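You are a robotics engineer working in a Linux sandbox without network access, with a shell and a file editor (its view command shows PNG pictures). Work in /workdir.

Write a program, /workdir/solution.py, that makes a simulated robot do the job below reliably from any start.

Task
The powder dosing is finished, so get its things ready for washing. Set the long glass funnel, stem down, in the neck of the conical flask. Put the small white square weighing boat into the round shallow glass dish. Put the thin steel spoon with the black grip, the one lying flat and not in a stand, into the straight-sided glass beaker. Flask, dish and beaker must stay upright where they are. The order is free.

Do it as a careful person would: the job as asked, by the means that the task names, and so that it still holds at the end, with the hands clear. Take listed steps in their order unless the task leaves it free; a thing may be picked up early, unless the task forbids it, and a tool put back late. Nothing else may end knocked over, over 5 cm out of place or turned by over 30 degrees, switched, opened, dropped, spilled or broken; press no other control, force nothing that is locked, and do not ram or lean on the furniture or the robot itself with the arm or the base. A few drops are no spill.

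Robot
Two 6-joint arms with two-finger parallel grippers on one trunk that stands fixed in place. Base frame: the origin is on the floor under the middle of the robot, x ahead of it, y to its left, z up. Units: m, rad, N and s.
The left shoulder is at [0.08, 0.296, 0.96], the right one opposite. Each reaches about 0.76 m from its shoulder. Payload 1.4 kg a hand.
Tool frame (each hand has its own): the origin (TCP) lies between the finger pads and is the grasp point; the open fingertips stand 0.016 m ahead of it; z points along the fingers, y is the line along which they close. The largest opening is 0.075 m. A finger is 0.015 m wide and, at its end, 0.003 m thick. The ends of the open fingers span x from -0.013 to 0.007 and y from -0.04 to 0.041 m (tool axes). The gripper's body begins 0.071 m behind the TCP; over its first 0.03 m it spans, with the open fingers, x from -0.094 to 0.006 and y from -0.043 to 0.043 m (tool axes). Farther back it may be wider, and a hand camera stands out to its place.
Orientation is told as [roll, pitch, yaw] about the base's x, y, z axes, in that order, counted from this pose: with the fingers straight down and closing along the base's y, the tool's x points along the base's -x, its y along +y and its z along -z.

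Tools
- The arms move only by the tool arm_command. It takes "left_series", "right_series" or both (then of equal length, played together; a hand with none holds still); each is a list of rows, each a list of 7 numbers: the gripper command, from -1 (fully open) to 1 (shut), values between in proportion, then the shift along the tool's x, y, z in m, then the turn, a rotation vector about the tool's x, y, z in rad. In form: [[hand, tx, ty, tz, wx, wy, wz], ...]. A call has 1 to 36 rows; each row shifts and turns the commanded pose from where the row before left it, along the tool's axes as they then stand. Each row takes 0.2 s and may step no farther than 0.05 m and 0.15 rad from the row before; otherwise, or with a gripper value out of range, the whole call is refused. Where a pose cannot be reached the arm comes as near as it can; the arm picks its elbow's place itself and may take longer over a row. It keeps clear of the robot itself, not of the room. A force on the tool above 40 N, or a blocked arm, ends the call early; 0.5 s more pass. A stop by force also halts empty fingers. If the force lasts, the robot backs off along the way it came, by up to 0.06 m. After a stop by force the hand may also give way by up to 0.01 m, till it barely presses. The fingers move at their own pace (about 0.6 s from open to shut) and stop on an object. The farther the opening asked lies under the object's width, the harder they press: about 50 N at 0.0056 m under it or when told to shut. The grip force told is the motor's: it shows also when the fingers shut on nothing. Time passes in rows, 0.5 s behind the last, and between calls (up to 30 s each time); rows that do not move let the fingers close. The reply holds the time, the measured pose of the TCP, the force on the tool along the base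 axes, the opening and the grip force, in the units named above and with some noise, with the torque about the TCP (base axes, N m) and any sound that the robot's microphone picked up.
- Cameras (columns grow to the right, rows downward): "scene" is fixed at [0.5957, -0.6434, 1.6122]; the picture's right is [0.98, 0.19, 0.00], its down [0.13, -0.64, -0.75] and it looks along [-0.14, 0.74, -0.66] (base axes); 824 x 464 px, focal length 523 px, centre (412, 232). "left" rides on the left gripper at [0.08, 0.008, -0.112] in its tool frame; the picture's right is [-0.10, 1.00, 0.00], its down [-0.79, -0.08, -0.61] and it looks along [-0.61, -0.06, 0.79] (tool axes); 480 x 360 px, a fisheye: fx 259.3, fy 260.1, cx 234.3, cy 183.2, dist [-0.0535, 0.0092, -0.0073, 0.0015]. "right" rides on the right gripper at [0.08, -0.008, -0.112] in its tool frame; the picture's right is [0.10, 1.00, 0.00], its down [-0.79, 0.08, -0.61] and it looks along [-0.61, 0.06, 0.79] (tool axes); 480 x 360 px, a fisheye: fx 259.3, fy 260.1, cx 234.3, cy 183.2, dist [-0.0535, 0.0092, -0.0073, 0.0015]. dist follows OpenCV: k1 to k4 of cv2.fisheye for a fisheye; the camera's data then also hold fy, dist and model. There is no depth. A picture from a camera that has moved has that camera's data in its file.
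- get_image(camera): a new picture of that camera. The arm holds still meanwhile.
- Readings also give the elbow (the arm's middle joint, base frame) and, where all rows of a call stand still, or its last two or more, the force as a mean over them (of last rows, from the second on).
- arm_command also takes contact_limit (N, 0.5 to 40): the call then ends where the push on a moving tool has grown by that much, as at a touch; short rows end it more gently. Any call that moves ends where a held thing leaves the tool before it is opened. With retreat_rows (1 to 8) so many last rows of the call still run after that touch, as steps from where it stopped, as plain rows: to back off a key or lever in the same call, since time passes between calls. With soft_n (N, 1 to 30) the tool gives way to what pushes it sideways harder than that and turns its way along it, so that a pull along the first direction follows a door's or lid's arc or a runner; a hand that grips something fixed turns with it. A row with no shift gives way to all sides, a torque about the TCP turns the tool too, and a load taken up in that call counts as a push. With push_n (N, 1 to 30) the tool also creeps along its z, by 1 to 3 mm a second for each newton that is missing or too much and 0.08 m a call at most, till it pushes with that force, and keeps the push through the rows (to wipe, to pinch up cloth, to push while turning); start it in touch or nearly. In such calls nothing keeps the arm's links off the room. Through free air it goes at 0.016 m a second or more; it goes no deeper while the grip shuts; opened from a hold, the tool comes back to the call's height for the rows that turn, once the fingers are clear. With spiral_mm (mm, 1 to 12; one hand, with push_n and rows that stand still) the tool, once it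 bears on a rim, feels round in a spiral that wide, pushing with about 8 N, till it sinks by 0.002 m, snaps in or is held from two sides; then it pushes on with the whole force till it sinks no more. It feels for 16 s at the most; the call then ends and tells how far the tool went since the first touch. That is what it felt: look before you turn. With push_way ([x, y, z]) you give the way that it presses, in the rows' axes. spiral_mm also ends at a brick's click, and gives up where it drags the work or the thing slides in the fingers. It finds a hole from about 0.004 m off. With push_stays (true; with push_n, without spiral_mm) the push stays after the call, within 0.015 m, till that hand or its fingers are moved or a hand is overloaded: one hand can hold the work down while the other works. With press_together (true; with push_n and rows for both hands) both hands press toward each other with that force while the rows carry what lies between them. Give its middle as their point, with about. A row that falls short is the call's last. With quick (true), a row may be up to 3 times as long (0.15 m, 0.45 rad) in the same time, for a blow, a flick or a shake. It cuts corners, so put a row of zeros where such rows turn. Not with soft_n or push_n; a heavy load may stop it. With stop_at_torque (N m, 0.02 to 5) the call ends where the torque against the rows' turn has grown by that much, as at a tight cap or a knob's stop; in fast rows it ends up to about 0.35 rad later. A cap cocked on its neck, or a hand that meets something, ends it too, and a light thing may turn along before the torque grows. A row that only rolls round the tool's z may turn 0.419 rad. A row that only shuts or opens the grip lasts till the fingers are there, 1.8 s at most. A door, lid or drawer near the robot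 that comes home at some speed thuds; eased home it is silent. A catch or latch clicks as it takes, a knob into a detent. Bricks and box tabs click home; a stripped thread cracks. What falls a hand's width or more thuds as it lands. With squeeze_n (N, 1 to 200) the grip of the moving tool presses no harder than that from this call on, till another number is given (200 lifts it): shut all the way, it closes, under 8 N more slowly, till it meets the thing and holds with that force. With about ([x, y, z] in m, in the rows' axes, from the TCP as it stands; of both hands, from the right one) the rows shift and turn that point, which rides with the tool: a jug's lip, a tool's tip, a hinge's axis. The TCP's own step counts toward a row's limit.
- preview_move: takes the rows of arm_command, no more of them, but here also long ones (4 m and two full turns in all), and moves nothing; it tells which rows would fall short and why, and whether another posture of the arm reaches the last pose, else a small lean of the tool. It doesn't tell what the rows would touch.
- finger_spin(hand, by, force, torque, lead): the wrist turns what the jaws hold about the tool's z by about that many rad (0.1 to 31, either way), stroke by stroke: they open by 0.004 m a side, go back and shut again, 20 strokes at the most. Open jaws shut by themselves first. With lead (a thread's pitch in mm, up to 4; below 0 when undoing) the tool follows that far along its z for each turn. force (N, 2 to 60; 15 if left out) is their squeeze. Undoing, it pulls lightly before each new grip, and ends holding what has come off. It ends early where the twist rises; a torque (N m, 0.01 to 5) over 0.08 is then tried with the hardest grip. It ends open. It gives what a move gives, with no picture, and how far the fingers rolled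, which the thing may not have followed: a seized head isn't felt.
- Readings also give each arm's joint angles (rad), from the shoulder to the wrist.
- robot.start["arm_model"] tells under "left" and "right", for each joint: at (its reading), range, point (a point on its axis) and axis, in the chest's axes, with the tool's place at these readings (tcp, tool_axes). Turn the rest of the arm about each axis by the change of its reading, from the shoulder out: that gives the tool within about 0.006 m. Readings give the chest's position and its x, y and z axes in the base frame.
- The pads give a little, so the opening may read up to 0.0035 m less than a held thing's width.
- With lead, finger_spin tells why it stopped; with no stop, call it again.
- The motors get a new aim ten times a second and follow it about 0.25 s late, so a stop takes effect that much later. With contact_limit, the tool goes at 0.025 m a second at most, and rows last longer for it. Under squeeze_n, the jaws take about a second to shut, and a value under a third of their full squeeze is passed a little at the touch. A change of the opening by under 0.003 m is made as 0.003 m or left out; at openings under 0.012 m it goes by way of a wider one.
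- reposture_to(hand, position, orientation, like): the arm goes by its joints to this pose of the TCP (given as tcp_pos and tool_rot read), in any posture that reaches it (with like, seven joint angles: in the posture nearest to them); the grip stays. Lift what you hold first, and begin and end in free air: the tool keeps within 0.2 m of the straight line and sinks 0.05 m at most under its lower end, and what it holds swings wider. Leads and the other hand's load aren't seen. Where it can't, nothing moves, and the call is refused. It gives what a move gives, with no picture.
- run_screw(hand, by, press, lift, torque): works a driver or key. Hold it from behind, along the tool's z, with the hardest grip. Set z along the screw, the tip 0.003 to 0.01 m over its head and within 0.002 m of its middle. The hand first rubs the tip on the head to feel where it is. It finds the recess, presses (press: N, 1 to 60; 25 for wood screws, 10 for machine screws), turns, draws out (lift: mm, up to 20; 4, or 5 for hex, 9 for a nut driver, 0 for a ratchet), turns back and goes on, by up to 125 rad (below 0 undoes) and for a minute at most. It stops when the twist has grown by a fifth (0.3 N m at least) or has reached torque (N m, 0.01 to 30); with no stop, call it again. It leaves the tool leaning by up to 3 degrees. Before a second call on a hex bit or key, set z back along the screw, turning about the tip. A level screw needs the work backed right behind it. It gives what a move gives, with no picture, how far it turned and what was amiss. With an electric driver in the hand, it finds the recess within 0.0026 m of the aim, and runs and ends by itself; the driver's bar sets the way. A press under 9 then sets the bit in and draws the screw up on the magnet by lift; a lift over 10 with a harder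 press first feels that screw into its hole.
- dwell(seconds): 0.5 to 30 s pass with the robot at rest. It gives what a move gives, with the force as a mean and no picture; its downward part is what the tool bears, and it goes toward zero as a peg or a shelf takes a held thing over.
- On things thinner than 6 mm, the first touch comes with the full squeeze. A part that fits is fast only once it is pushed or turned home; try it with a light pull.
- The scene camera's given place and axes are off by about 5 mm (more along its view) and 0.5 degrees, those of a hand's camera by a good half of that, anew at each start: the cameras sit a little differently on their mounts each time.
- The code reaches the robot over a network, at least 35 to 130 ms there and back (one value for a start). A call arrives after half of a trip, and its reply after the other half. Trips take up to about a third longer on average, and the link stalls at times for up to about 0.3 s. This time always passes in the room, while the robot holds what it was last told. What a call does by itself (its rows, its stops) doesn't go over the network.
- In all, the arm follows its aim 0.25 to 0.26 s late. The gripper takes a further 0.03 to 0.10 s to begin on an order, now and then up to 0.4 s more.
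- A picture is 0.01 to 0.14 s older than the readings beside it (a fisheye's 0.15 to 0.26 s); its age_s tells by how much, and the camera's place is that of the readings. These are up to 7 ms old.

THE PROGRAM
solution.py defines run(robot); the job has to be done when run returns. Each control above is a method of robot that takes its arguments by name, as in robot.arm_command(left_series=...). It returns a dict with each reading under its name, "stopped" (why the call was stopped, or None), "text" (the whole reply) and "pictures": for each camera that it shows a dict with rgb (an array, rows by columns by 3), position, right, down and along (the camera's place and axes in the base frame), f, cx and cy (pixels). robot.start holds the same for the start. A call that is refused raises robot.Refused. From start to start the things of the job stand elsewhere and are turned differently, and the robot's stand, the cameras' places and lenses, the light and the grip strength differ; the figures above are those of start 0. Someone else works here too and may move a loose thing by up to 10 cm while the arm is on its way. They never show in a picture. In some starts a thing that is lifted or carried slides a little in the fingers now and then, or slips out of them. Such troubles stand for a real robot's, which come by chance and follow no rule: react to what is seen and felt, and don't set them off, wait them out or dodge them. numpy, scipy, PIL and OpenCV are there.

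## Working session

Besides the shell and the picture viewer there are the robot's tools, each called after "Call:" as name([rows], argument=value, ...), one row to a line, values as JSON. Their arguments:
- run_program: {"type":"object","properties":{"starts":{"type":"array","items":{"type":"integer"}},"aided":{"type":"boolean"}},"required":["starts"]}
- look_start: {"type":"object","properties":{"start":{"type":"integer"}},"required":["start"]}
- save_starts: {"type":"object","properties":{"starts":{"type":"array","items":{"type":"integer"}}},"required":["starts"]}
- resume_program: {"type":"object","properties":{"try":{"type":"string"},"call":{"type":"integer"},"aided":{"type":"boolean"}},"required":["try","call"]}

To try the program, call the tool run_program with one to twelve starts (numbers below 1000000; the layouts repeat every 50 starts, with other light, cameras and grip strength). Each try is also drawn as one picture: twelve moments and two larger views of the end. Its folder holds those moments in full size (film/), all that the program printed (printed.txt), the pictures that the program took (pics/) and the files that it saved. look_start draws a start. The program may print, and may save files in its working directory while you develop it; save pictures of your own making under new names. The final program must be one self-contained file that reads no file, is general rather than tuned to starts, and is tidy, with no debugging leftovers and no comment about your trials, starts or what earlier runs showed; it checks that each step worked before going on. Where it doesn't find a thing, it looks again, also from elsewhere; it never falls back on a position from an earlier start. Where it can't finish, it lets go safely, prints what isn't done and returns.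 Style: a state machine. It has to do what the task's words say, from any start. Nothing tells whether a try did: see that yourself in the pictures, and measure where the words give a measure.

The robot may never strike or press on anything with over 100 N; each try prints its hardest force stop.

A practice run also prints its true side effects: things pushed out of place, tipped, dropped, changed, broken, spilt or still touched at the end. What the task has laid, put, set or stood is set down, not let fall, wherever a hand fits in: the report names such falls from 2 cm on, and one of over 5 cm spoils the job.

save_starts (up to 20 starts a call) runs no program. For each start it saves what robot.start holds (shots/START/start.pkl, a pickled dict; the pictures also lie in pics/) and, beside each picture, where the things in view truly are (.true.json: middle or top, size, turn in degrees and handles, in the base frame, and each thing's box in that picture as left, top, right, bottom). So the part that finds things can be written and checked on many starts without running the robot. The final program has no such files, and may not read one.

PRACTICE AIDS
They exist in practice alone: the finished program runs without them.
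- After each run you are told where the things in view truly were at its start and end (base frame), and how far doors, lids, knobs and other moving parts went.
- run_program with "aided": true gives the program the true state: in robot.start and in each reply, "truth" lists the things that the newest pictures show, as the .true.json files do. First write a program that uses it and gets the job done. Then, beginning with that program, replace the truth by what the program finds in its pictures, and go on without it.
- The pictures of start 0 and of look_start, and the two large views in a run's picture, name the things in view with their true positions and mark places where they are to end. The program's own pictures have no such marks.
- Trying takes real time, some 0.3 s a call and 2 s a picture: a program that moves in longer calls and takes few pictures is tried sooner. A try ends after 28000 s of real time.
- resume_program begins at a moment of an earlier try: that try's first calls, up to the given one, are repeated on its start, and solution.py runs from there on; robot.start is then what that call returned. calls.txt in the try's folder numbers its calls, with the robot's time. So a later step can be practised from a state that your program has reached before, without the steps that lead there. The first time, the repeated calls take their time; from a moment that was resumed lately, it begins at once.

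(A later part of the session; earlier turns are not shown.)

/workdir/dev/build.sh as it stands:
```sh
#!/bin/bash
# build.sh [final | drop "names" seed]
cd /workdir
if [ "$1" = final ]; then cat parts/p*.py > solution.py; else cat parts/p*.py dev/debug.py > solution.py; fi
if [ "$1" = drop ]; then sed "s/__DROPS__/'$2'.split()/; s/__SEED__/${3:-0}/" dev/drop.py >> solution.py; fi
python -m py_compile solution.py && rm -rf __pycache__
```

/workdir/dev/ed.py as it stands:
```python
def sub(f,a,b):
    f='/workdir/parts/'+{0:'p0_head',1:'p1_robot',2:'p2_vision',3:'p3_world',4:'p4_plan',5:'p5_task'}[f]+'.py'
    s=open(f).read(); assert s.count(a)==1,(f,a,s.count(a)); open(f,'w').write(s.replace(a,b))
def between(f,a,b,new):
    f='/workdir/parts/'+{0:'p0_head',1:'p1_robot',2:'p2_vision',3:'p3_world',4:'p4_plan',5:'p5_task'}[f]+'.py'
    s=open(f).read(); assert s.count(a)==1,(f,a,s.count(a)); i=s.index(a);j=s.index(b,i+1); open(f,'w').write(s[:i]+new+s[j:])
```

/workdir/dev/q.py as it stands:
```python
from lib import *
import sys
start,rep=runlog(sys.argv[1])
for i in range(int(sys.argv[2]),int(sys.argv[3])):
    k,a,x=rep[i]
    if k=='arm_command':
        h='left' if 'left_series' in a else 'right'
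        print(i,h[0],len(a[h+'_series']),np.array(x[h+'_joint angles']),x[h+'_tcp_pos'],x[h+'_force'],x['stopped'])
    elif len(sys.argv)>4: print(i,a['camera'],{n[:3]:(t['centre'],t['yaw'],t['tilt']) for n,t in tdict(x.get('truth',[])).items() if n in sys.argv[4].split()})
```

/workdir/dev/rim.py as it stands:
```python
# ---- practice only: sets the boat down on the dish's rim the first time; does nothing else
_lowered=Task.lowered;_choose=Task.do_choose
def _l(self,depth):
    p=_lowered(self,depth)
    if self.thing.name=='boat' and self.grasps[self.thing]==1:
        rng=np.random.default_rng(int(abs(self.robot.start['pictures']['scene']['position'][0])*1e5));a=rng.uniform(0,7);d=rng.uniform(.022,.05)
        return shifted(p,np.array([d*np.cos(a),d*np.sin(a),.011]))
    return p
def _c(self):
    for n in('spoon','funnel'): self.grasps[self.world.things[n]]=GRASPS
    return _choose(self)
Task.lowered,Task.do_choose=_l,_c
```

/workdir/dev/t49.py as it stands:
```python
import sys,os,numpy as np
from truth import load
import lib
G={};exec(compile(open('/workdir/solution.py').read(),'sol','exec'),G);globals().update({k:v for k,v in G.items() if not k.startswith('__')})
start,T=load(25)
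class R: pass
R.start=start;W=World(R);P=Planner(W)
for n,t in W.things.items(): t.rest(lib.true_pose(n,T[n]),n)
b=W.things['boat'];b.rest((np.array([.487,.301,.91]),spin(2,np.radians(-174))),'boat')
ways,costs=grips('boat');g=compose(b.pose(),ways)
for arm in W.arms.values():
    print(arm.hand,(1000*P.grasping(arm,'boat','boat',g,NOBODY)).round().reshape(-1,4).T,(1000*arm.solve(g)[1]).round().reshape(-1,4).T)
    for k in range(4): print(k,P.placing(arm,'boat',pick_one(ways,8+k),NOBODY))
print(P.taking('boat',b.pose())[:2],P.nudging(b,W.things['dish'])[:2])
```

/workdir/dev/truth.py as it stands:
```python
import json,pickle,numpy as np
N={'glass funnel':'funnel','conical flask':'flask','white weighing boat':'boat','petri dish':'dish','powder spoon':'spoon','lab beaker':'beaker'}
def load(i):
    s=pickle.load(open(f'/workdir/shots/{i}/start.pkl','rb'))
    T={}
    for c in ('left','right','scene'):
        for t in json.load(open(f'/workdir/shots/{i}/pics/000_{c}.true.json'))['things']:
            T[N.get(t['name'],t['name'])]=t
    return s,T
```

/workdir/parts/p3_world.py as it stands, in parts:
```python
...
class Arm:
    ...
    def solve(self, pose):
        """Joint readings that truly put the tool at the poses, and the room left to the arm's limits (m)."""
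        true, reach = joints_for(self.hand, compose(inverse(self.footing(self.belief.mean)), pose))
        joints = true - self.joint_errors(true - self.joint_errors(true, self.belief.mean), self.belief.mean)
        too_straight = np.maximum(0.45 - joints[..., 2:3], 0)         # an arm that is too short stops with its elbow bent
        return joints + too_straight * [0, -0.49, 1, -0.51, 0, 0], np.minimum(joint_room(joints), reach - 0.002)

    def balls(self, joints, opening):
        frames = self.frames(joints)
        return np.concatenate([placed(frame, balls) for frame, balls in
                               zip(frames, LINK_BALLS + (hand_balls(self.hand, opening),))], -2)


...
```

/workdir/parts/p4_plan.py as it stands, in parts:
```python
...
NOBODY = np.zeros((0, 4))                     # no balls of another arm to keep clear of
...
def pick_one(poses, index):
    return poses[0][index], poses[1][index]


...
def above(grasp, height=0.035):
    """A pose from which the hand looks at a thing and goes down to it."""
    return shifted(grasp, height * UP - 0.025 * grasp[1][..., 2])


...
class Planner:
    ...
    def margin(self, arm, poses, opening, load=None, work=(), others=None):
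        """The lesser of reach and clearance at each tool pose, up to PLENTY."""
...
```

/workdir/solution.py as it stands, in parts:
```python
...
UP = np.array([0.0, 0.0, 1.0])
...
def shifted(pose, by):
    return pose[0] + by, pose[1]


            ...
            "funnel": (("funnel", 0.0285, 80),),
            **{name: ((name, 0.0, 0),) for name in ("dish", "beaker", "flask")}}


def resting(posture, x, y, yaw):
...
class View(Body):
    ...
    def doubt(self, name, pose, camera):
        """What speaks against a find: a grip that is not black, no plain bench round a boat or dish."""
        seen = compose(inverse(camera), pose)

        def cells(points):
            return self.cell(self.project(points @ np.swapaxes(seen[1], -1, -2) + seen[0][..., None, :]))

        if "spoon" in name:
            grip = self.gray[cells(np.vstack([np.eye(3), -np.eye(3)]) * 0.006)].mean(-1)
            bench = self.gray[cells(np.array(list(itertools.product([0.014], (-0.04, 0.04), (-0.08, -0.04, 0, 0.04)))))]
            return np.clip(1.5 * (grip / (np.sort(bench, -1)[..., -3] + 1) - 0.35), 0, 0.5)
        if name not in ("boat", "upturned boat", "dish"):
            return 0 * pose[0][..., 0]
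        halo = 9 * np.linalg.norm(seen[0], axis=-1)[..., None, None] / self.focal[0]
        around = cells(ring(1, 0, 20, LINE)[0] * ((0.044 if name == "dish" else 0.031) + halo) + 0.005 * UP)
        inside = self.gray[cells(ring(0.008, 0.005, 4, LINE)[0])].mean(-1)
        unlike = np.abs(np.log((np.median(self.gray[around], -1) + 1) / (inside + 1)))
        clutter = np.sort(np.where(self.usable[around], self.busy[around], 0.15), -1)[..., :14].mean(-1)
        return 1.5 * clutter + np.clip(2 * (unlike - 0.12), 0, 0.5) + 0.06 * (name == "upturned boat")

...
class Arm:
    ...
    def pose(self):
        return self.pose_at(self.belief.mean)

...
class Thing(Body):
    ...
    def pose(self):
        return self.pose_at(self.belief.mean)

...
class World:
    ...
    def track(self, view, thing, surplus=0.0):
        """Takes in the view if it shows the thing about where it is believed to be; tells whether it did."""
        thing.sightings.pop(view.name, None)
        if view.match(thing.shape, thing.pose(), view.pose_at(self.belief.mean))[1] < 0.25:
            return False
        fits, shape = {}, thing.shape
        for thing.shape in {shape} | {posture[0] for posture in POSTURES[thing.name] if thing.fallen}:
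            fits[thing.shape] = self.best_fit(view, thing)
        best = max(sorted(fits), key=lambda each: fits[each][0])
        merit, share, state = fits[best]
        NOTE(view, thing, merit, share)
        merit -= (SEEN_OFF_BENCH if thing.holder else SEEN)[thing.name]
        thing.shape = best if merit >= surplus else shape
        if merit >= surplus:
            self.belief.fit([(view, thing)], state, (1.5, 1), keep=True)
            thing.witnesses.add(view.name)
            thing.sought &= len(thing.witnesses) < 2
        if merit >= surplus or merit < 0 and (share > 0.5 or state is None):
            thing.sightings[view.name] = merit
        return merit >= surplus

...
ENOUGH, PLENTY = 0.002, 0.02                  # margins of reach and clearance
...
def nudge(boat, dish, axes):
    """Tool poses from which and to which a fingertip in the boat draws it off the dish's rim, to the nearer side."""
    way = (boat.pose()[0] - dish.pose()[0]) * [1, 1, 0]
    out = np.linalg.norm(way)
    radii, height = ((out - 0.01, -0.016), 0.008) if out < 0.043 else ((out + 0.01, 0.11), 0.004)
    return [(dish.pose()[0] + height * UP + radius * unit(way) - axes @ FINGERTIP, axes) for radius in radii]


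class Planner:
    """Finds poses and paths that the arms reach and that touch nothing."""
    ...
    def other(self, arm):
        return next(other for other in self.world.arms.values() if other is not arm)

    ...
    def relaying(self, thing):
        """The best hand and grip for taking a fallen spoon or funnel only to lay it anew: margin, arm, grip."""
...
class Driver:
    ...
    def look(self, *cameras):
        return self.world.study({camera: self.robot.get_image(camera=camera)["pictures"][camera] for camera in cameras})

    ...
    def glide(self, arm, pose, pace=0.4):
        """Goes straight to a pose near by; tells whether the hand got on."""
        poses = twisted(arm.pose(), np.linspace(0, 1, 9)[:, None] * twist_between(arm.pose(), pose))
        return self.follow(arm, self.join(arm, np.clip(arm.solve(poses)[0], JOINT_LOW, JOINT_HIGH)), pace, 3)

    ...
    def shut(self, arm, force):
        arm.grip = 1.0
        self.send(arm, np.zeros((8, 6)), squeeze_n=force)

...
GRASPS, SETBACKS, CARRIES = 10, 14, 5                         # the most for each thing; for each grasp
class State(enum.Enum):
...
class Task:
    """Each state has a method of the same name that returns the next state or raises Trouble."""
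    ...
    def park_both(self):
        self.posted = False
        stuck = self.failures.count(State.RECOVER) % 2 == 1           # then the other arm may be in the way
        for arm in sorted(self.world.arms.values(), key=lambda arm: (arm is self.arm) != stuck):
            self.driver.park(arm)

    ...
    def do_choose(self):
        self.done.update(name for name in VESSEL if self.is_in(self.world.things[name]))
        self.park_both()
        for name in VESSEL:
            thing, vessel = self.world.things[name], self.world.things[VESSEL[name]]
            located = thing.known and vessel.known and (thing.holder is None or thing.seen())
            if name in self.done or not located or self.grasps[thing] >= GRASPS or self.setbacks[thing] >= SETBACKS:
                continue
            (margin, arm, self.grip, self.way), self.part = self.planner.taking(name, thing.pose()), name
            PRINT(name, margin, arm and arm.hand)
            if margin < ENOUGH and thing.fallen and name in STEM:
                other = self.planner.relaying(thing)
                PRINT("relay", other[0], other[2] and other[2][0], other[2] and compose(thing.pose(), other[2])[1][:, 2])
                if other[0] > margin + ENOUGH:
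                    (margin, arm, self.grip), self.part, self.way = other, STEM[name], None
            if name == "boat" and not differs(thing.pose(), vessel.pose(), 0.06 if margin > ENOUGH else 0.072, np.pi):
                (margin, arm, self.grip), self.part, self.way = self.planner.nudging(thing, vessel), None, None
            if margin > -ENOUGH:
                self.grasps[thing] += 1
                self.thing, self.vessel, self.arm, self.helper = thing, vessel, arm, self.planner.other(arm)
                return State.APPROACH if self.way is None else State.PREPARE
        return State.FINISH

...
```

```bash
cd /workdir/dev; cat >> t49.py <<'EOF'
arm=W.arms['left']
for k in (1,3,9):
    p=pick_one(g,k);q=arm.solve(p)[0];print(k,p[1][:,2],q.round(2),arm.balls(q,.07)[:,0].max(),[round(float(P.margin(arm,x,o,None,('boat',),NOBODY)),4) for x,o in((above(p),.07),(p,.07),(p,.045))])
    B=arm.balls(q,.07);i=(B[:,0]+B[:,3]).argmax();print(i,B[i]);i=(B[:,2]-B[:,3]).argmin();print(i,B[i])
EOF
python t49.py | tail -9
```

```text
1 [ 0.0358 -0.3401 -0.9397] [0.04 0.59 1.19 1.31 0.35 1.5 ] 0.545254579540313 [-0.0059, 0.0057, 0.0057]
14 [0.5453 0.3194 1.1038 0.044 ]
15 [0.5241 0.3019 0.9184 0.003 ]
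3 [-0.0358  0.3401 -0.9397] [-0.03  0.63  1.12  1.41 -0.35 -1.72] 0.5485679739165128 [-0.0239, 0.0024, 0.0024]
14 [0.5486 0.2829 1.0993 0.044 ]
39 [0.5235 0.3078 0.9184 0.003 ]
9 [ 0.0491 -0.4669 -0.8829] [0.1  0.6  1.2  1.32 0.49 1.57] 0.5422547911996357 [-0.0072, 0.0087, 0.0087]
14 [0.5423 0.3493 1.0984 0.044 ]
15 [0.524  0.3028 0.9188 0.003 ]
```

```bash
cd /workdir/dev; ./build.sh; cat rim.py >> ../solution.py; python smoke.py 4
```

```text
Could not see that the thing is in: the boat does not show in the dish
The boat is in the dish.
NOT DONE: the spoon has not been seen in the beaker.
NOT DONE: the funnel has not been seen in the flask.
4 t 57 elbow 0.96 real 4
```

Call:
run_program(starts=[2,21,25,11,36], aided=true)

```text
start 2: the program ran to its end; ended at 65 s after 44 calls; force stops 0; side effects: none; picture: runs/022_start2/film.png
truly, at the start (base frame, m): glass funnel middle [0.495, 0.05, 0.934], turned 180.0 degrees; conical flask middle [0.692, 0.004, 0.982], turned 153.0 degrees; white weighing boat middle [0.46, 0.15, 0.915], turned 159.0 degrees; petri dish middle [0.538, 0.296, 0.917], turned -113.0 degrees; powder spoon middle [0.46, -0.15, 0.924], turned -179.0 degrees; lab beaker middle [0.587, -0.273, 0.957], turned 167.0 degrees; balance power key middle [0.677, 0.295, 0.959], slid to -0.0 (shut 0.0, open 0.002); balance front door middle [0.642, 0.47, 1.099], slid to 0.0 (shut 0.0, open 0.16)
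truly, at the end (base frame, m): glass funnel middle [0.495, 0.056, 0.934], turned 124.0 degrees; conical flask middle [0.692, 0.004, 0.982], turned 153.0 degrees; white weighing boat middle [0.551, 0.29, 0.922], turned 171.0 degrees; petri dish middle [0.538, 0.296, 0.917], turned -113.0 degrees; powder spoon middle [0.46, -0.15, 0.924], turned -179.0 degrees; lab beaker middle [0.587, -0.273, 0.957], turned 167.0 degrees; balance front door middle [0.642, 0.47, 1.099], slid to 0.0 (shut 0.0, open 0.16); acrylic cabinet door middle [0.708, -0.332, 1.163], turned to 0.0 degrees (shut 0.0, open 100.0)
truly, parts that move: balance power key slides from 0 (shut) to 2 (open) mm: -0 at the start, -0 to -0 on the way, -0 at the end; balance front door slides from 0 (shut) to 160 (open) mm: 0 at the start, 0 to 0 on the way, 0 at the end; acrylic cabinet door turns from 0 (shut) to 100 (open) degrees: 0 at the start, 0 to 0 on the way, 0 at the end; weighing pan slides from 0 (shut) to 3 (open) mm: 0 at the start, 0 to 0 on the way, 0 at the end; balance tare key slides from 0 (shut) to 2 (open) mm: -0 at the start, -0 to -0 on the way, -0 at the end; balance calibrate key slides from 0 (shut) to 2 (open) mm: -0 at the start, -0 to -0 on the way, -0 at the end; balance far door slides from 0 (shut) to 160 (open) mm: 0 at the start, 0 to 0 on the way, 0 at the end
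The boat is in the dish.
NOT DONE: the spoon has not been seen in the beaker.
NOT DONE: the funnel has not been seen in the flask.

start 21: the program ran to its end; ended at 80 s after 55 calls; force stops 0; side effects: none; picture: runs/022_start21/film.png
truly, at the start (base frame, m): glass funnel middle [0.545, 0.0, 0.934], turned 180.0 degrees; conical flask middle [0.646, -0.113, 0.982], turned -15.0 degrees; white weighing boat middle [0.498, 0.102, 0.915], turned -134.0 degrees; petri dish middle [0.552, 0.262, 0.917], turned 115.0 degrees; powder spoon middle [0.51, -0.2, 0.924], turned -179.0 degrees; lab beaker middle [0.678, -0.284, 0.957], turned -155.0 degrees; balance power key middle [0.727, 0.245, 0.959], slid to -0.0 (shut 0.0, open 0.002)
truly, at the end (base frame, m): glass funnel middle [0.545, 0.006, 0.934], turned 124.0 degrees; conical flask middle [0.646, -0.113, 0.982], turned -15.0 degrees; white weighing boat middle [0.553, 0.262, 0.919], turned -94.0 degrees; petri dish middle [0.552, 0.262, 0.917], turned 114.0 degrees; powder spoon middle [0.51, -0.2, 0.924], turned -179.0 degrees; lab beaker middle [0.678, -0.284, 0.957], turned -155.0 degrees; balance front door middle [0.692, 0.42, 1.099], slid to 0.0 (shut 0.0, open 0.16)
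truly, parts that move: balance power key slides from 0 (shut) to 2 (open) mm: -0 at the start, -0 to -0 on the way, -0 at the end; balance front door slides from 0 (shut) to 160 (open) mm: 0 at the start, 0 to 0 on the way, 0 at the end; balance tare key slides from 0 (shut) to 2 (open) mm: -0 at the start, -0 to -0 on the way, -0 at the end; balance calibrate key slides from 0 (shut) to 2 (open) mm: -0 at the start, -0 to -0 on the way, -0 at the end; balance print key slides from 0 (shut) to 2 (open) mm: -0 at the start, -0 to -0 on the way, -0 at the end; weighing pan slides from 0 (shut) to 3 (open) mm: 0 at the start, 0 to 0 on the way, 0 at the end; balance far door slides from 0 (shut) to 160 (open) mm: 0 at the start, 0 to 0 on the way, 0 at the end
The boat is in the dish.
NOT DONE: the spoon has not been seen in the beaker.
NOT DONE: the funnel has not been seen in the flask.

start 25: the program ran to its end; ended at 97 s after 60 calls; force stops 0; side effects: none; picture: runs/022_start25/film.png
truly, at the start (base frame, m): glass funnel middle [0.545, 0.1, 0.934], turned 180.0 degrees; conical flask middle [0.695, -0.013, 0.982], turned 89.0 degrees; white weighing boat middle [0.569, 0.343, 0.915], turned -175.0 degrees; petri dish middle [0.49, 0.232, 0.917], turned -100.0 degrees; powder spoon middle [0.51, -0.1, 0.924], turned -179.0 degrees; lab beaker middle [0.522, -0.197, 0.957], turned 101.0 degrees; balance power key middle [0.727, 0.345, 0.959], slid to -0.0 (shut 0.0, open 0.002)
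truly, at the end (base frame, m): glass funnel middle [0.545, 0.1, 0.934], turned 180.0 degrees; conical flask middle [0.695, -0.013, 0.982], turned 89.0 degrees; white weighing boat middle [0.489, 0.307, 0.915], turned -176.0 degrees; petri dish middle [0.49, 0.232, 0.917], turned -100.0 degrees; powder spoon middle [0.51, -0.1, 0.924], turned -179.0 degrees; lab beaker middle [0.522, -0.197, 0.957], turned 101.0 degrees
truly, parts that move: balance power key slides from 0 (shut) to 2 (open) mm: -0 at the start, -0 to -0 on the way, -0 at the end; balance front door slides from 0 (shut) to 160 (open) mm: 0 at the start, 0 to 0 on the way, 0 at the end; weighing pan slides from 0 (shut) to 3 (open) mm: 0 at the start, 0 to 0 on the way, 0 at the end; balance far door slides from 0 (shut) to 160 (open) mm: 0 at the start, 0 to 0 on the way, 0 at the end
Could not see that the thing is in: the boat does not show in the dish
NOT DONE: the boat has not been seen in the dish.
NOT DONE: the spoon has not been seen in the beaker.
NOT DONE: the funnel has not been seen in the flask.

start 11: the program ran to its end; ended at 103 s after 59 calls; force stops 0; side effects: none; picture: runs/022_start11/film.png
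truly, at the start (base frame, m): glass funnel middle [0.545, -0.1, 0.934], turned 180.0 degrees; conical flask middle [0.791, -0.152, 0.982], turned 141.0 degrees; white weighing boat middle [0.474, 0.245, 0.915], turned -82.0 degrees; petri dish middle [0.494, 0.106, 0.917], turned -126.0 degrees; powder spoon middle [0.51, -0.3, 0.924], turned -179.0 degrees; lab beaker middle [0.669, -0.414, 0.957], turned -37.0 degrees; balance power key middle [0.727, 0.145, 0.959], slid to -0.0 (shut 0.0, open 0.002)
truly, at the end (base frame, m): glass funnel middle [0.545, -0.1, 0.934], turned 180.0 degrees; conical flask middle [0.791, -0.152, 0.982], turned 141.0 degrees; white weighing boat middle [0.489, 0.108, 0.919], turned -107.0 degrees; petri dish middle [0.485, 0.109, 0.917], turned -127.0 degrees; powder spoon middle [0.51, -0.3, 0.924], turned -179.0 degrees; lab beaker middle [0.669, -0.414, 0.957], turned -37.0 degrees; balance front door middle [0.692, 0.32, 1.099], slid to 0.0 (shut 0.0, open 0.16)
truly, parts that move: balance power key slides from 0 (shut) to 2 (open) mm: -0 at the start, -0 to -0 on the way, -0 at the end; balance front door slides from 0 (shut) to 160 (open) mm: 0 at the start, 0 to 0 on the way, 0 at the end; balance tare key slides from 0 (shut) to 2 (open) mm: -0 at the start, -0 to -0 on the way, -0 at the end; weighing pan slides from 0 (shut) to 3 (open) mm: 0 at the start, 0 to 0 on the way, 0 at the end; balance calibrate key slides from 0 (shut) to 2 (open) mm: -0 at the start, -0 to -0 on the way, -0 at the end; balance print key slides from 0 (shut) to 2 (open) mm: -0 at the start, -0 to -0 on the way, -0 at the end; balance far door slides from 0 (shut) to 160 (open) mm: 0 at the start, 0 to 0 on the way, 0 at the end
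Could not see that the thing is in: the boat does not show in the dish
The boat is in the dish.
NOT DONE: the spoon has not been seen in the beaker.
NOT DONE: the funnel has not been seen in the flask.

start 36: the program ran to its end; ended at 99 s after 57 calls; force stops 0; side effects: none; picture: runs/022_start36/film.png
truly, at the start (base frame, m): glass funnel middle [0.545, 0.0, 0.934], turned 180.0 degrees; conical flask middle [0.613, -0.108, 0.982], turned -105.0 degrees; white weighing boat middle [0.497, 0.119, 0.915], turned 77.0 degrees; petri dish middle [0.621, 0.124, 0.917], turned -24.0 degrees; powder spoon middle [0.51, -0.2, 0.924], turned -179.0 degrees; lab beaker middle [0.625, -0.327, 0.957], turned -101.0 degrees; balance power key middle [0.727, 0.245, 0.959], slid to -0.0 (shut 0.0, open 0.002)
truly, at the end (base frame, m): glass funnel middle [0.545, 0.006, 0.934], turned 124.0 degrees; conical flask middle [0.613, -0.108, 0.982], turned -105.0 degrees; white weighing boat middle [0.619, 0.13, 0.919], turned 83.0 degrees; petri dish middle [0.621, 0.124, 0.917], turned -24.0 degrees; powder spoon middle [0.51, -0.2, 0.924], turned -179.0 degrees; lab beaker middle [0.625, -0.327, 0.957], turned -101.0 degrees; balance front door middle [0.692, 0.42, 1.099], slid to 0.0 (shut 0.0, open 0.16)
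truly, parts that move: balance power key slides from 0 (shut) to 2 (open) mm: -0 at the start, -0 to -0 on the way, -0 at the end; balance front door slides from 0 (shut) to 160 (open) mm: 0 at the start, 0 to 0 on the way, 0 at the end; balance tare key slides from 0 (shut) to 2 (open) mm: -0 at the start, -0 to -0 on the way, -0 at the end; balance calibrate key slides from 0 (shut) to 2 (open) mm: -0 at the start, -0 to -0 on the way, -0 at the end; balance print key slides from 0 (shut) to 2 (open) mm: -0 at the start, -0 to -0 on the way, -0 at the end; weighing pan slides from 0 (shut) to 3 (open) mm: 0 at the start, 0 to 0 on the way, 0 at the end
Could not see that the thing is in: the boat does not show in the dish
The boat is in the dish.
NOT DONE: the spoon has not been seen in the beaker.
NOT DONE: the funnel has not been seen in the flask.
```

```bash
cd /workdir/dev; for s in 25 11; do echo "#### $s"; L=$(grep -n "== NUDGE" ../runs/022_start$s/log.txt | head -1 | cut -d: -f1); sed -n "$((L-10)),\$p" ../runs/022_start$s/log.txt | sed -E 's/ (bea|fun|fla|spo) [-.0-9,()?FTAKENgaiRCL]+//g' | cut -c1-150 | head -34; done; python q.py 022_start11 38 60 "boat dish" | cut -c1-200 | tail -12
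```

```text
#### 25
== CHOOSE call 41
boat 0.0048 left
== APPROACH call 41
   l 12 d200.0 t 66.7 o 0.0747 0.2 z 1.0423 short 2 193 
v22 scene dis .57 boa .53 |
v23 left dis .54 boa .46 |
   l 2 d0.0 t 73.4 o 0.0 17.7 z 1.0434
   l 5 d54.3 t 75.0 o 0.0 18.2 z 0.9849 short 3 59 
v24 scene dis .58(.8) boa .50 |
v25 left dis .53 boa .41 |
== NUDGE call 48
   l 10 d61.4 t 78.7 o 0.0 17.9 z 0.9326 short 2 53  miss [-0.9  2.4  0.9 -0.   0.1  0.2]
   l 4 d5.2 t 80.1 o 0.0 17.5 z 0.9318 short 0 3  miss [-0.3 -0.2 -0.2  0.1  0.  -0.2]
   settled [-0.3 -0.2 -0.2]
   l 17 d44.3 t 84.0 o 0.0 17.8 z 0.9322 short 1 41  miss [ 0.1 -1.3  0.6  0.1 -0.   0.2]
   l 13 d89.9 t 87.2 o 0.0 18.1 z 1.0118 short 3 80  miss [-0.6  1.9 -2.  -0.1  0.2 -0.1]
   l 2 d0.0 t 88.5 o 0.0747 0.0 z 1.0139
== SURVEY call 53
v26 scene dis .65 boa .53F,.46F,.11?,.75TAKEN,.54 |
v27 left dis .63 boa .48F,.33?,.09?,.58 |
v28 right dis .39 boa .22?,.30?,.29?,.29(.5) |
== CHOOSE call 56
   l 12 d203.8 t 96.5 o 0.0747 0.1 z 1.122 short 4 207 
boat -0.0028 left
== FINISH call 57
v29 scene dis .67 boa .57 |
v30 left dis .64 boa .41 |
v31 right dis .38 boa .32(.5),.31(.5) |
cpu 29 MB 425
#### 11
== CHOOSE call 40
boat 0.0158 right
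== APPROACH call 40
   l 14 d260.1 t 71.0 o 0.0746 0.1 z 1.0518 short 3 249 
v22 scene dis .45 boa .56 |
v23 left dis .48 boa .59 |
   l 2 d0.0 t 78.1 o 0.0 18.1 z 1.0526
   l 5 d54.5 t 79.7 o 0.0 18.7 z 0.9952 short 1 58 
v24 scene dis .45 boa .51 |
v25 left dis .46 boa .45 |
== NUDGE call 47
   l 10 d64.0 t 83.6 o 0.0 18.3 z 0.9426 short 3 54  miss [ 1.2 -0.9  3.1 -0.3 -0.6 -0.2]
   l 4 d5.1 t 85.0 o 0.0 17.9 z 0.9401 short 1 3  miss [ 0.8  0.3  0.7 -0.2 -0.5 -0.1]
   settled [0.9 0.2 0.7]
   l 17 d45.1 t 89.0 o 0.0 18.4 z 0.9382 short 5 39  miss [-3.3  2.3 -3.2  0.4  0.8  0.2]
   l 13 d89.6 t 92.3 o 0.0 18.0 z 1.0159 short 4 78  miss [ 1.   0.3 -3.6 -0.   0.6 -0. ]
   l 2 d0.0 t 93.7 o 0.075 0.2 z 1.0199
== SURVEY call 52
v26 scene dis .09(.8),.22? boa .21?,.25?,.55F,.55(.8) |
v27 left dis .00(.0),.30? boa .17?,.11?,.61F,.76TAKEN,.62 |
v28 right dis .14,.16? boa .16?,.10?,.28?,.35 |
== CHOOSE call 55
   l 16 d288.2 t 103.0 o 0.075 0.2 z 1.1181 short 1 285 
== FINISH call 56
v29 scene dis .00(.0),.53F,.67TAKEN,.53 boa .57 |
v30 left dis .47,.49 boa .39 |
v31 right dis .33,.35,.46 boa .25,.24 |
cpu 31 MB 424
47 l 10 [ 0.412  0.323  0.     1.656  0.588  1.506 -0.063] [0.4656, 0.1144, 0.9426] [-0.2, -0.8, 2.0] None
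48 l 4 [ 0.41   0.323  0.     1.665  0.581  1.506 -0.063] [0.4654, 0.1154, 0.9401] [-0.1, -0.7, 2.6] None
49 l 17 [ 0.401  0.492  0.     1.426  0.674  1.506 -0.068] [0.5025, 0.1041, 0.9382] [-5.3, 1.3, -1.1] None
50 l 13 [ 0.394  0.468  0.     1.15   0.984  1.499 -0.073] [0.4929, 0.1105, 1.0159] [-0.8, -0.6, -2.1] None
51 l 2 [ 0.394  0.464  0.     1.14   0.99   1.499 -0.073] [0.493, 0.1103, 1.0199] [4.8, -1.9, 1.2] None
52 scene {'boa': ([0.489, 0.108, 0.919], -107.0, 0), 'dis': ([0.485, 0.109, 0.917], -127.0, 0)}
53 left {'boa': ([0.489, 0.108, 0.919], -107.0, 0), 'dis': ([0.485, 0.109, 0.917], -127.0, 0)}
54 right {'boa': ([0.489, 0.108, 0.919], -107.0, 0), 'dis': ([0.485, 0.109, 0.917], -127.0, 0)}
55 l 16 [ 0.009 -0.363  0.     1.616  1.281  1.581  0.051] [0.3012, 0.2973, 1.1181] [1.8, -1.0, 1.8] None
56 scene {'boa': ([0.489, 0.108, 0.919], -107.0, 0), 'dis': ([0.485, 0.109, 0.917], -127.0, 0)}
57 left {'boa': ([0.489, 0.108, 0.919], -107.0, 0), 'dis': ([0.485, 0.109, 0.917], -127.0, 0)}
58 right {'boa': ([0.489, 0.108, 0.919], -107.0, 0), 'dis': ([0.485, 0.109, 0.917], -127.0, 0)}Traceback (most recent call last):
  File "/workdir/dev/q.py", line 5, in <module>
    k,a,x=rep[i]
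          ~~~^^^
IndexError: list index out of range
```

```bash
cd /workdir/dev; python q.py 022_start25 44 56 "boat dish" | cut -c1-200; cat sh.py | head -20; python sh.py 022_start25 2 24 25 26 27
```

```text
44 l 2 [ 0.021  0.305  0.     1.25   1.093  1.593 -0.058] [0.4787, 0.2976, 1.0434] [-1.5, 0.4, -1.3] None
45 l 5 [ 0.009  0.25   0.     1.555  0.846  1.578 -0.019] [0.4715, 0.2983, 0.9849] [5.6, -1.0, 1.8] None
46 scene {'boa': ([0.49, 0.288, 0.923], -175.0, 27), 'dis': ([0.49, 0.232, 0.917], -100.0, 0)}
47 left {'boa': ([0.49, 0.288, 0.923], -175.0, 27), 'dis': ([0.49, 0.232, 0.917], -100.0, 0)}
48 l 10 [ 0.002  0.312  0.     1.682  0.654  1.583 -0.028] [0.4839, 0.303, 0.9326] [0.2, 0.3, 1.4] None
49 l 4 [ 0.009  0.314  0.     1.684  0.649  1.585 -0.028] [0.4843, 0.2999, 0.9318] [-0.4, 0.6, 0.6] None
50 l 17 [-0.099  0.319  0.     1.674  0.656  1.534 -0.117] [0.4844, 0.3411, 0.9322] [-4.5, -0.9, -1.4] None
51 l 13 [-0.108  0.267  0.     1.424  0.962  1.527 -0.126] [0.4722, 0.3434, 1.0118] [-1.0, -0.3, -2.1] None
52 l 2 [-0.108  0.267  0.     1.419  0.967  1.525 -0.126] [0.4721, 0.3429, 1.0139] [-0.4, -0.9, -2.3] None
53 scene {'boa': ([0.489, 0.307, 0.915], -176.0, 0), 'dis': ([0.49, 0.232, 0.917], -100.0, 0)}
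54 left {'boa': ([0.489, 0.307, 0.915], -176.0, 0), 'dis': ([0.49, 0.232, 0.917], -100.0, 0)}
55 right {'boa': ([0.489, 0.307, 0.915], -176.0, 0), 'dis': ([0.49, 0.232, 0.917], -100.0, 0)}
import sys,glob;from mont import mont
d=glob.glob(f'/workdir/runs/{sys.argv[1]}')[-1]
import cv2
ims=[cv2.imread(f'{d}/v{int(k):03d}.jpg') for k in sys.argv[3:]];c=int(sys.argv[2]);w=1500//c
mont([cv2.resize(i,(w,int(i.shape[0]*w/i.shape[1])),interpolation=cv2.INTER_AREA) for i in ims],'/workdir/dev/z.png',cols=c)
```

View /workdir/dev/z.png

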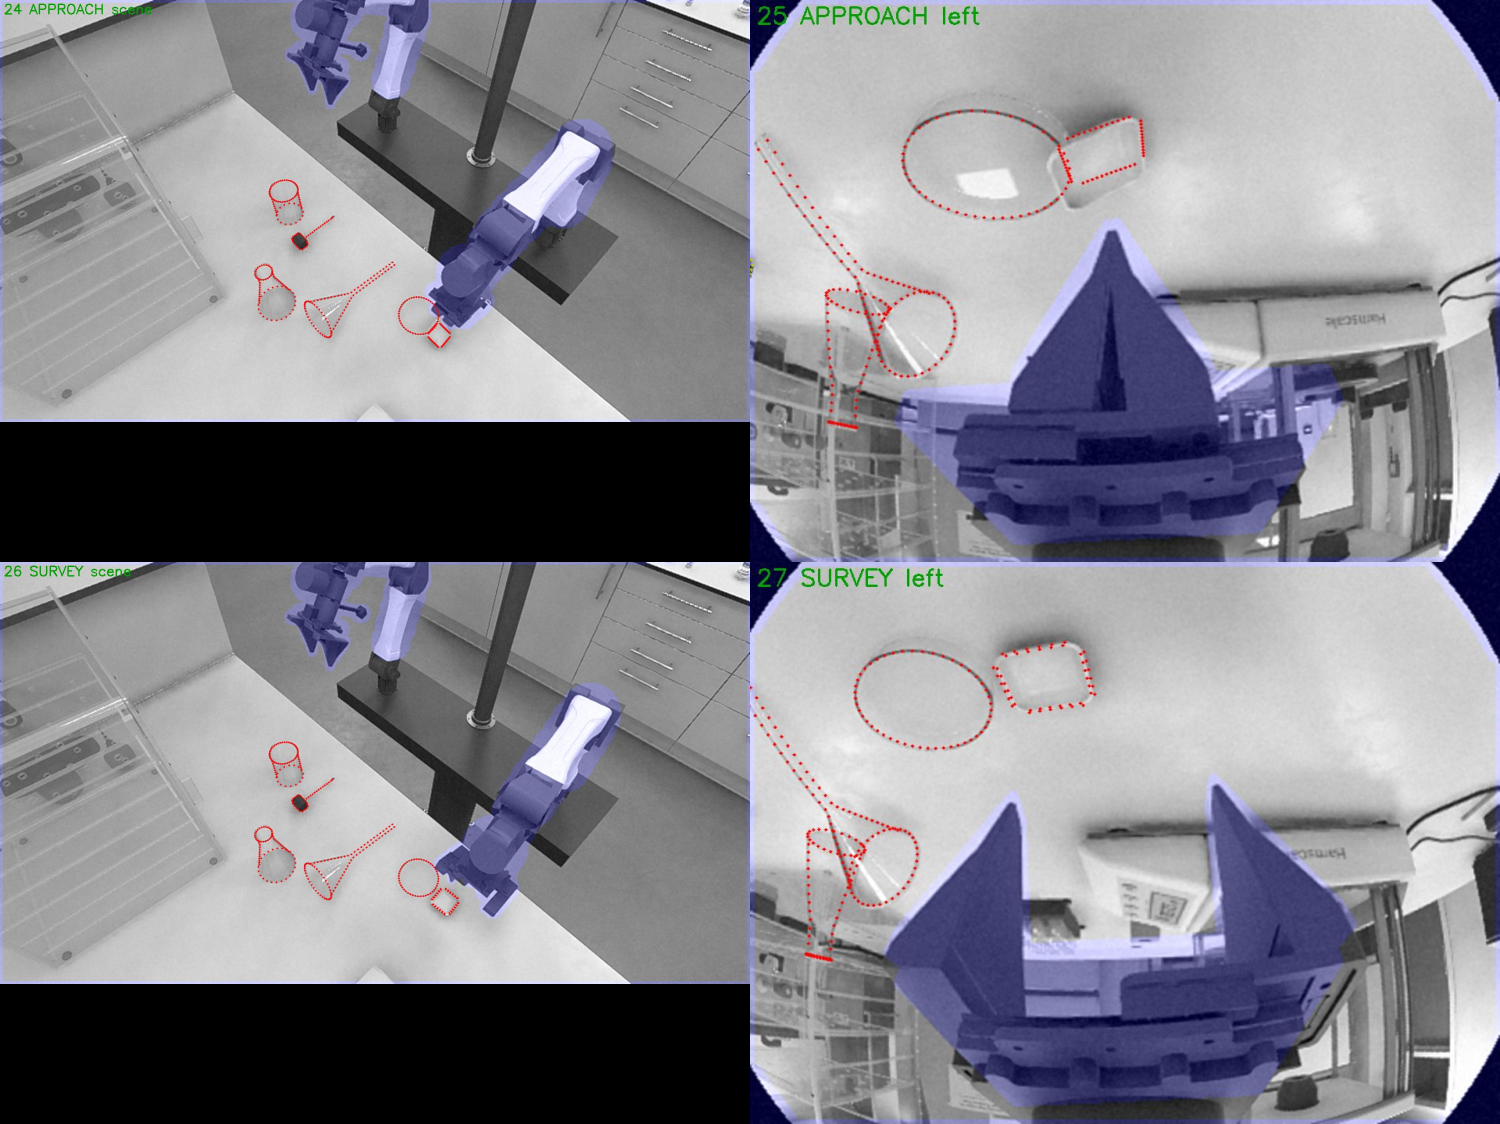

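```bash
cd /workdir/dev; cat > e_.py <<'EOF'
from ed import *
sub(4,"((out + 0.01, 0.11), 0.004)","((out + 0.01, out + 0.06), 0.003)")
sub(5,"0.06 if margin > ENOUGH else 0.072","0.06 if margin > ENOUGH else 0.09")
sub(3,"best = max(sorted(fits), key=lambda each: fits[each][0])","best = max(sorted(fits), key=lambda each: fits[each][0] - UNLIKELY.get(each, 0))")
sub(2,''' + 0.06 * (name == "upturned boat")''',''' + UNLIKELY.get(name, 0)''')
sub(2,'''for name in ("dish", "beaker", "flask")}}
''','''for name in ("dish", "beaker", "flask")}}
UNLIKELY = {"upturned boat": 0.08}                        # the lead in merit that a rare outline needs
''')
EOF
python e_.py; cat > droop.py <<'EOF'
# ---- practice only: funnel only; lets it droop in the fingers after the first lift, then has it laid down
_choose=Task.do_choose;_lift=Task.do_lift;_lay=Planner.laying
def _c(self):
    for n in('spoon','boat'): self.grasps[self.world.things[n]]=GRASPS
    if not self.grasps[self.world.things['funnel']]:
        t=self.world.things['funnel'];t.fallen=True;self.park_both()
        global stem_grips
        sg=stem_grips
        def far(name):
            w,c=sg(name);return w,-c*3
        stem_grips=far
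        m,self.arm,self.grip=self.planner.relaying(t);stem_grips=sg
        self.part,self.way,self.thing,self.vessel,self.helper='funnel',None,t,self.world.things['flask'],self.planner.other(self.arm);self.grasps[t]+=1
        return State.APPROACH
    return _choose(self)
def _l(self):
    s=_lift(self)
    if self.grasps[self.thing]==1:
        a=self.arm
        self.driver.shut(a,1)
        for k in range(3):
            self.driver.glide(a,shifted(a.pose(),.035*UP));self.driver.look('scene',self.helper.hand)
        self.driver.shut(a,25)
    return s
Task.do_choose,Task.do_lift=_c,_l
EOF
./build.sh; cat droop.py >> ../solution.py; python smoke.py 4
```

```text
NOT DONE: the boat has not been seen in the dish.
NOT DONE: the spoon has not been seen in the beaker.
The funnel is in the flask.
4 t 89 elbow 0.46 real 6
```

Call:
run_program(starts=[22,3,16], aided=true)

```text
start 22: the program ran to its end; ended at 251 s after 114 calls; force stops 0; side effects: none; picture: runs/023_start22/film.png
truly, at the start (base frame, m): glass funnel middle [0.495, 0.0, 0.934], turned 180.0 degrees; conical flask middle [0.691, -0.086, 0.982], turned -25.0 degrees; white weighing boat middle [0.569, 0.313, 0.915], turned 166.0 degrees; petri dish middle [0.409, 0.106, 0.917], turned 96.0 degrees; powder spoon middle [0.46, -0.2, 0.924], turned -179.0 degrees; lab beaker middle [0.552, -0.288, 0.957], turned -112.0 degrees; balance front door middle [0.642, 0.42, 1.099], slid to 0.0 (shut 0.0, open 0.16); balance power key middle [0.677, 0.245, 0.959], slid to -0.0 (shut 0.0, open 0.002); balance tare key middle [0.717, 0.245, 0.959], slid to -0.0 (shut 0.0, open 0.002); analytical balance middle [0.737, 0.392, 1.072], turned -90.0 degrees; glass vial middle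 [0.737, 0.428, 1.034], turned -90.0 degrees
truly, at the end (base frame, m): glass funnel middle [0.692, -0.085, 1.029], turned 45.0 degrees; conical flask middle [0.693, -0.086, 0.982], turned -25.0 degrees; white weighing boat middle [0.569, 0.313, 0.915], turned 166.0 degrees; petri dish middle [0.409, 0.106, 0.917], turned 96.0 degrees; powder spoon middle [0.46, -0.2, 0.924], turned -179.0 degrees; lab beaker middle [0.552, -0.288, 0.957], turned -112.0 degrees; balance front door middle [0.642, 0.42, 1.099], slid to 0.0 (shut 0.0, open 0.16); balance power key middle [0.677, 0.245, 0.959], slid to -0.0 (shut 0.0, open 0.002); acrylic cabinet door middle [0.708, -0.382, 1.163], turned to 0.0 degrees (shut 0.0, open 100.0)
truly, parts that move: balance front door slides from 0 (shut) to 160 (open) mm: 0 at the start, 0 to 0 on the way, 0 at the end; balance power key slides from 0 (shut) to 2 (open) mm: -0 at the start, -0 to -0 on the way, -0 at the end; balance tare key slides from 0 (shut) to 2 (open) mm: -0 at the start, -0 to -0 on the way, -0 at the end; acrylic cabinet door turns from 0 (shut) to 100 (open) degrees: 0 at the start, 0 to 0 on the way, 0 at the end; balance calibrate key slides from 0 (shut) to 2 (open) mm: -0 at the start, -0 to -0 on the way, -0 at the end; weighing pan slides from 0 (shut) to 3 (open) mm: 0 at the start, 0 to 0 on the way, 0 at the end; balance print key slides from 0 (shut) to 2 (open) mm: -0 at the start, -0 to -0 on the way, -0 at the end; middle acrylic tray slides from 0 (shut) to 170 (open) mm: 0 at the start, 0 to 0 on the way, 0 at the end
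Could not lift the thing: the right arm stopped: stopped in row 7 (right hand): the held thing left the tool; the commanded pose is now the measured one
NOT DONE: the boat has not been seen in the dish.
NOT DONE: the spoon has not been seen in the beaker.
The funnel is in the flask.

start 3: the program ran to its end; ended at 188 s after 92 calls; force stops 0; side effects: none; picture: runs/023_start3/film.png
truly, at the start (base frame, m): glass funnel middle [0.495, 0.05, 0.934], turned 180.0 degrees; conical flask middle [0.5, -0.064, 0.982], turned -112.0 degrees; white weighing boat middle [0.529, 0.286, 0.915], turned 119.0 degrees; petri dish middle [0.635, 0.18, 0.917], turned -3.0 degrees; powder spoon middle [0.46, -0.15, 0.924], turned -179.0 degrees; lab beaker middle [0.637, -0.122, 0.957], turned 150.0 degrees; balance power key middle [0.677, 0.295, 0.959], slid to -0.0 (shut 0.0, open 0.002); balance front door middle [0.642, 0.47, 1.099], slid to 0.0 (shut 0.0, open 0.16); balance tare key middle [0.717, 0.295, 0.959], slid to -0.0 (shut 0.0, open 0.002)
truly, at the end (base frame, m): glass funnel middle [0.496, -0.068, 1.032], turned 125.0 degrees; conical flask middle [0.501, -0.062, 0.982], turned -113.0 degrees; white weighing boat middle [0.529, 0.286, 0.915], turned 119.0 degrees; petri dish middle [0.635, 0.18, 0.917], turned -3.0 degrees; powder spoon middle [0.46, -0.15, 0.924], turned -179.0 degrees; lab beaker middle [0.637, -0.122, 0.957], turned 150.0 degrees; balance front door middle [0.642, 0.47, 1.099], slid to 0.0 (shut 0.0, open 0.16); balance power key middle [0.677, 0.295, 0.959], slid to -0.0 (shut 0.0, open 0.002); acrylic cabinet door middle [0.708, -0.332, 1.163], turned to 0.0 degrees (shut 0.0, open 100.0)
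truly, parts that move: balance power key slides from 0 (shut) to 2 (open) mm: -0 at the start, -0 to -0 on the way, -0 at the end; balance front door slides from 0 (shut) to 160 (open) mm: 0 at the start, 0 to 0 on the way, 0 at the end; balance tare key slides from 0 (shut) to 2 (open) mm: -0 at the start, -0 to -0 on the way, -0 at the end; acrylic cabinet door turns from 0 (shut) to 100 (open) degrees: 0 at the start, 0 to 0 on the way, 0 at the end; balance calibrate key slides from 0 (shut) to 2 (open) mm: -0 at the start, -0 to -0 on the way, -0 at the end; balance print key slides from 0 (shut) to 2 (open) mm: -0 at the start, -0 to -0 on the way, -0 at the end; middle acrylic tray slides from 0 (shut) to 170 (open) mm: 0 at the start, 0 to 0 on the way, 0 at the end; lower acrylic tray slides from 0 (shut) to 170 (open) mm: 0 at the start, 0 to 0 on the way, 0 at the end
NOT DONE: the boat has not been seen in the dish.
NOT DONE: the spoon has not been seen in the beaker.
The funnel is in the flask.

start 16: the program ran to its end; ended at 168 s after 82 calls; force stops 0; side effects: none; picture: runs/023_start16/film.png
truly, at the start (base frame, m): glass funnel middle [0.495, 0.05, 0.934], turned 180.0 degrees; conical flask middle [0.641, -0.074, 0.982], turned -59.0 degrees; white weighing boat middle [0.551, 0.346, 0.915], turned 109.0 degrees; petri dish middle [0.459, 0.174, 0.917], turned -55.0 degrees; powder spoon middle [0.46, -0.15, 0.924], turned -179.0 degrees; lab beaker middle [0.556, -0.236, 0.957], turned -109.0 degrees; balance power key middle [0.677, 0.295, 0.959], slid to -0.0 (shut 0.0, open 0.002); balance front door middle [0.642, 0.47, 1.099], slid to 0.0 (shut 0.0, open 0.16); balance tare key middle [0.717, 0.295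, 0.959], slid to -0.0 (shut 0.0, open 0.002)
truly, at the end (base frame, m): glass funnel middle [0.643, -0.082, 1.032], turned 132.0 degrees; conical flask middle [0.641, -0.074, 0.982], turned -59.0 degrees; white weighing boat middle [0.551, 0.346, 0.915], turned 109.0 degrees; petri dish middle [0.459, 0.174, 0.917], turned -55.0 degrees; powder spoon middle [0.46, -0.15, 0.924], turned -179.0 degrees; lab beaker middle [0.556, -0.236, 0.957], turned -109.0 degrees; balance front door middle [0.642, 0.47, 1.099], slid to 0.0 (shut 0.0, open 0.16); acrylic cabinet door middle [0.708, -0.332, 1.163], turned to 0.0 degrees (shut 0.0, open 100.0)
truly, parts that move: balance power key slides from 0 (shut) to 2 (open) mm: -0 at the start, -0 to -0 on the way, -0 at the end; balance front door slides from 0 (shut) to 160 (open) mm: 0 at the start, 0 to 0 on the way, 0 at the end; balance tare key slides from 0 (shut) to 2 (open) mm: -0 at the start, -0 to -0 on the way, -0 at the end; acrylic cabinet door turns from 0 (shut) to 100 (open) degrees: 0 at the start, 0 to 0 on the way, 0 at the end; middle acrylic tray slides from 0 (shut) to 170 (open) mm: 0 at the start, 0 to 0 on the way, 0 at the end; lower acrylic tray slides from 0 (shut) to 170 (open) mm: 0 at the start, 0 to 0 on the way, 0 at the end; top acrylic tray slides from 0 (shut) to 170 (open) mm: 0 at the start, 0 to 0 on the way, 0 at the end
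Could not lift the thing: the left arm stopped: stopped in row 7 (left hand): the held thing left the tool; the commanded pose is now the measured one
NOT DONE: the boat has not been seen in the dish.
NOT DONE: the spoon has not been seen in the beaker.
The funnel is in the flask.
```

```bash
cd /workdir/dev; for s in 22 3 16; do echo "#### $s"; L=$(grep -n "== LIFT" ../runs/023_start$s/log.txt | head -1 | cut -d: -f1); sed -n "$L,\$p" ../runs/023_start$s/log.txt | sed -E 's/ (bea|boa|dis|fla|spo) [-.0-9,()?FTAKENgaiRCL]+//g' | grep -v "^   [lr] " | cut -c1-150 | head -36; done
```

```text
#### 22
== LIFT call 20
v10 scene fun .49(.7) | fun tip[-329.   88.   80.] err[-1. -0. -2.] tilt 80/81
v11 right fun .40(.9) | fun tip[-329.   88.   80.] err[-1. -0. -2.] tilt 80/81
v12 scene fun .42(.9) | fun tip[-330.   88.  115.] err[ 0. -1. -1.] tilt 80/81
v13 right fun .33(.9) | fun tip[-330.   88.  115.] err[ 0. -1. -1.] tilt 80/81
v14 scene fun .42(.9) | fun tip[-329.   88.  151.] err[-6.  0. -7.] tilt 79/81
v15 right fun .21(.9),.22(.9) | fun tip[-329.   88.  151.] err[-6.  0. -7.] tilt 79/81
== CARRY call 32
== LAY_DOWN call 32
v16 scene fun .38(.9) | fun tip[-329.   87.  151.] err[-2.  1. -6.] tilt 79/81
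v17 right fun .22,.22(.9) | fun tip[-329.   87.  151.] err[-2.  1. -6.] tilt 79/81
0.0 0.02 [0.502  0.0073 0.9376] [ 0.6295  0.     -0.777 ]
   settled [ 0.5 -0.6 -0.4]
== SURVEY call 39
v18 scene fun .50F,.49(.9) |
v19 left fun .37F,.44(.8) |
v20 right fun .53F,.80TAKEN,.53 |
== CHOOSE call 42
funnel 0.014 right
== PREPARE call 44
v21 scene fun .52(.9) |
v22 left fun .57(.4) |
== APPROACH call 47
v23 scene |
v24 right fun .44(.6) |
== GRASP call 51
v25 right fun .38(.5) |
v26 right fun .40(.5) |
   settled [-0.5 -0.7 -0.9]
== LIFT call 57
TROUBLE the right arm stopped: stopped in row 7 (right hand): the held thing left the tool; the commanded pose is now the measured one
== RECOVER call 58
== SURVEY call 64
v27 scene fun .54F,.54(.8) |
v28 left fun .49F,.49 |
v29 right fun .51F,.87TAKEN,.51 |
#### 3
== LIFT call 20
v10 scene fun .06(.8),.13 | fun tip[-132.  115.  140.] err[-1. -2. -1.] tilt 115/115
v11 right fun .05(.9),.01(.9),.36(.8) | fun tip[-132.  115.  140.] err[-1. -2. -1.] tilt 115/115
v12 scene fun .49(.8) | fun tip[-125.  113.  186.] err[-1.  1. -3.] tilt 123/124
v13 right fun .39(.7) | fun tip[-125.  113.  186.] err[-1.  1. -3.] tilt 123/124
v14 scene fun .46(.8) | fun tip[-125.  113.  222.] err[ 1.  2. -2.] tilt 124/124
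v15 right fun .39(.7) | fun tip[-125.  113.  222.] err[ 1.  2. -2.] tilt 124/124
== CARRY call 32
== LAY_DOWN call 32
v16 scene fun .47(.8) | fun tip[-125.  112.  222.] err[ 1.  3. -2.] tilt 124/124
v17 right fun .40(.7) | fun tip[-125.  112.  222.] err[ 1.  3. -2.] tilt 124/124
0.0 -0.035 [ 0.5718 -0.0927  0.9217] [ 0.8582  0.4955 -0.1344]
0.3491 -0.0189 [ 0.5717 -0.0126  0.9217] [ 0.7666  0.4426 -0.4652]
-0.3491 -0.0276 [ 0.5691 -0.0951  0.9417] [0.8582 0.4955 0.1337]
0.6981 0.0123 [0.4912 0.0754 0.9217] [ 0.5826 -0.3364 -0.7399]
   settled [ 3.3 -2.   2.4]
== SURVEY call 40
v18 scene fun .54F,.52 |
v19 left fun .33?,.34(.7) |
v20 right fun .40F,.60TAKEN,.40 |
== CHOOSE call 43
funnel 0.0129 left
== PREPARE call 45
v21 scene fun .53 |
v22 rightn fun .42 |
== APPROACH call 48
v23 scene fun .55(.3) |
v24 left fun .29(.5),.30(.5) |
== GRASP call 52
v25 left fun .29(.5),.31(.5),.16? |
v26 left fun .27(.5),.29(.5),.27? |
   settled [-0.4  0.4 -0.8]
== LIFT call 58
== CARRY call 59
0.0134 [-0.6891  0.      0.    ]
== ALIGN call 60
#### 16
== LIFT call 18
v10 scene fun .06(.8),.50(.9) | fun tip[-276.  126.  109.] err[-1. -0. -2.] tilt 105/106
v11 right fun .01(.9),.02(.9),.43 | fun tip[-276.  126.  109.] err[-1. -0. -2.] tilt 105/106
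TROUBLE the left arm stopped: stopped in row 7 (left hand): the held thing left the tool; the commanded pose is now the measured one
== RECOVER call 24
== SURVEY call 28
v12 scene fun .48F,.53(.7) |
v13 left fun .49F,.49 |
v14 right fun .49F,.85TAKEN,.49 |
== CHOOSE call 31
funnel 0.0153 left
== PREPARE call 31
v15 scene fun .53(.7) |
v16 right fun .51,-.01gain |
== APPROACH call 34
v17 scene fun .35(.8) |
v18 left fun .34(.6),.29(.6) |
== GRASP call 38
v19 left fun .32(.5),.19? |
v20 left fun .32(.5),.18? |
   settled [ 0.4  0.2 -0.9]
== LIFT call 45
== CARRY call 46
0.0154 [-0.5715  0.      0.    ]
== ALIGN call 48
v21 right fun .38(.2) | fun tip[-12.   8. 192.] err[ 1.  1. -0.] tilt 4/4
v22 scene fun .40(.9) | fun tip[-12.   8. 192.] err[ 1.  1. -0.] tilt 4/4
v23 left | fun tip[-12.   8. 192.] err[ 1.  1. -0.] tilt 4/4
   settled [ 1.5  1.1 -0.2]
v24 right fun .38(.3) | fun tip[  4.  -0. 160.] err[ 1.  4. -2.] tilt 1/1
v25 scene fun .32(.9) | fun tip[  4.  -0. 160.] err[ 1.  4. -2.] tilt 1/1
v26 left | fun tip[  4.  -0. 160.] err[ 1.  4. -2.] tilt 1/1
   settled [ 0.9  0.  -1.5]
v27 right fun .40(.3) | fun tip[  3.  -0. 157.] err[-1.  2. -1.] tilt 0/1
v28 scene fun .33(.9) | fun tip[  3.  -0. 157.] err[-1.  2. -1.] tilt 0/1
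v29 left | fun tip[  3.  -0. 157.] err[-1.  2. -1.] tilt 0/1
```

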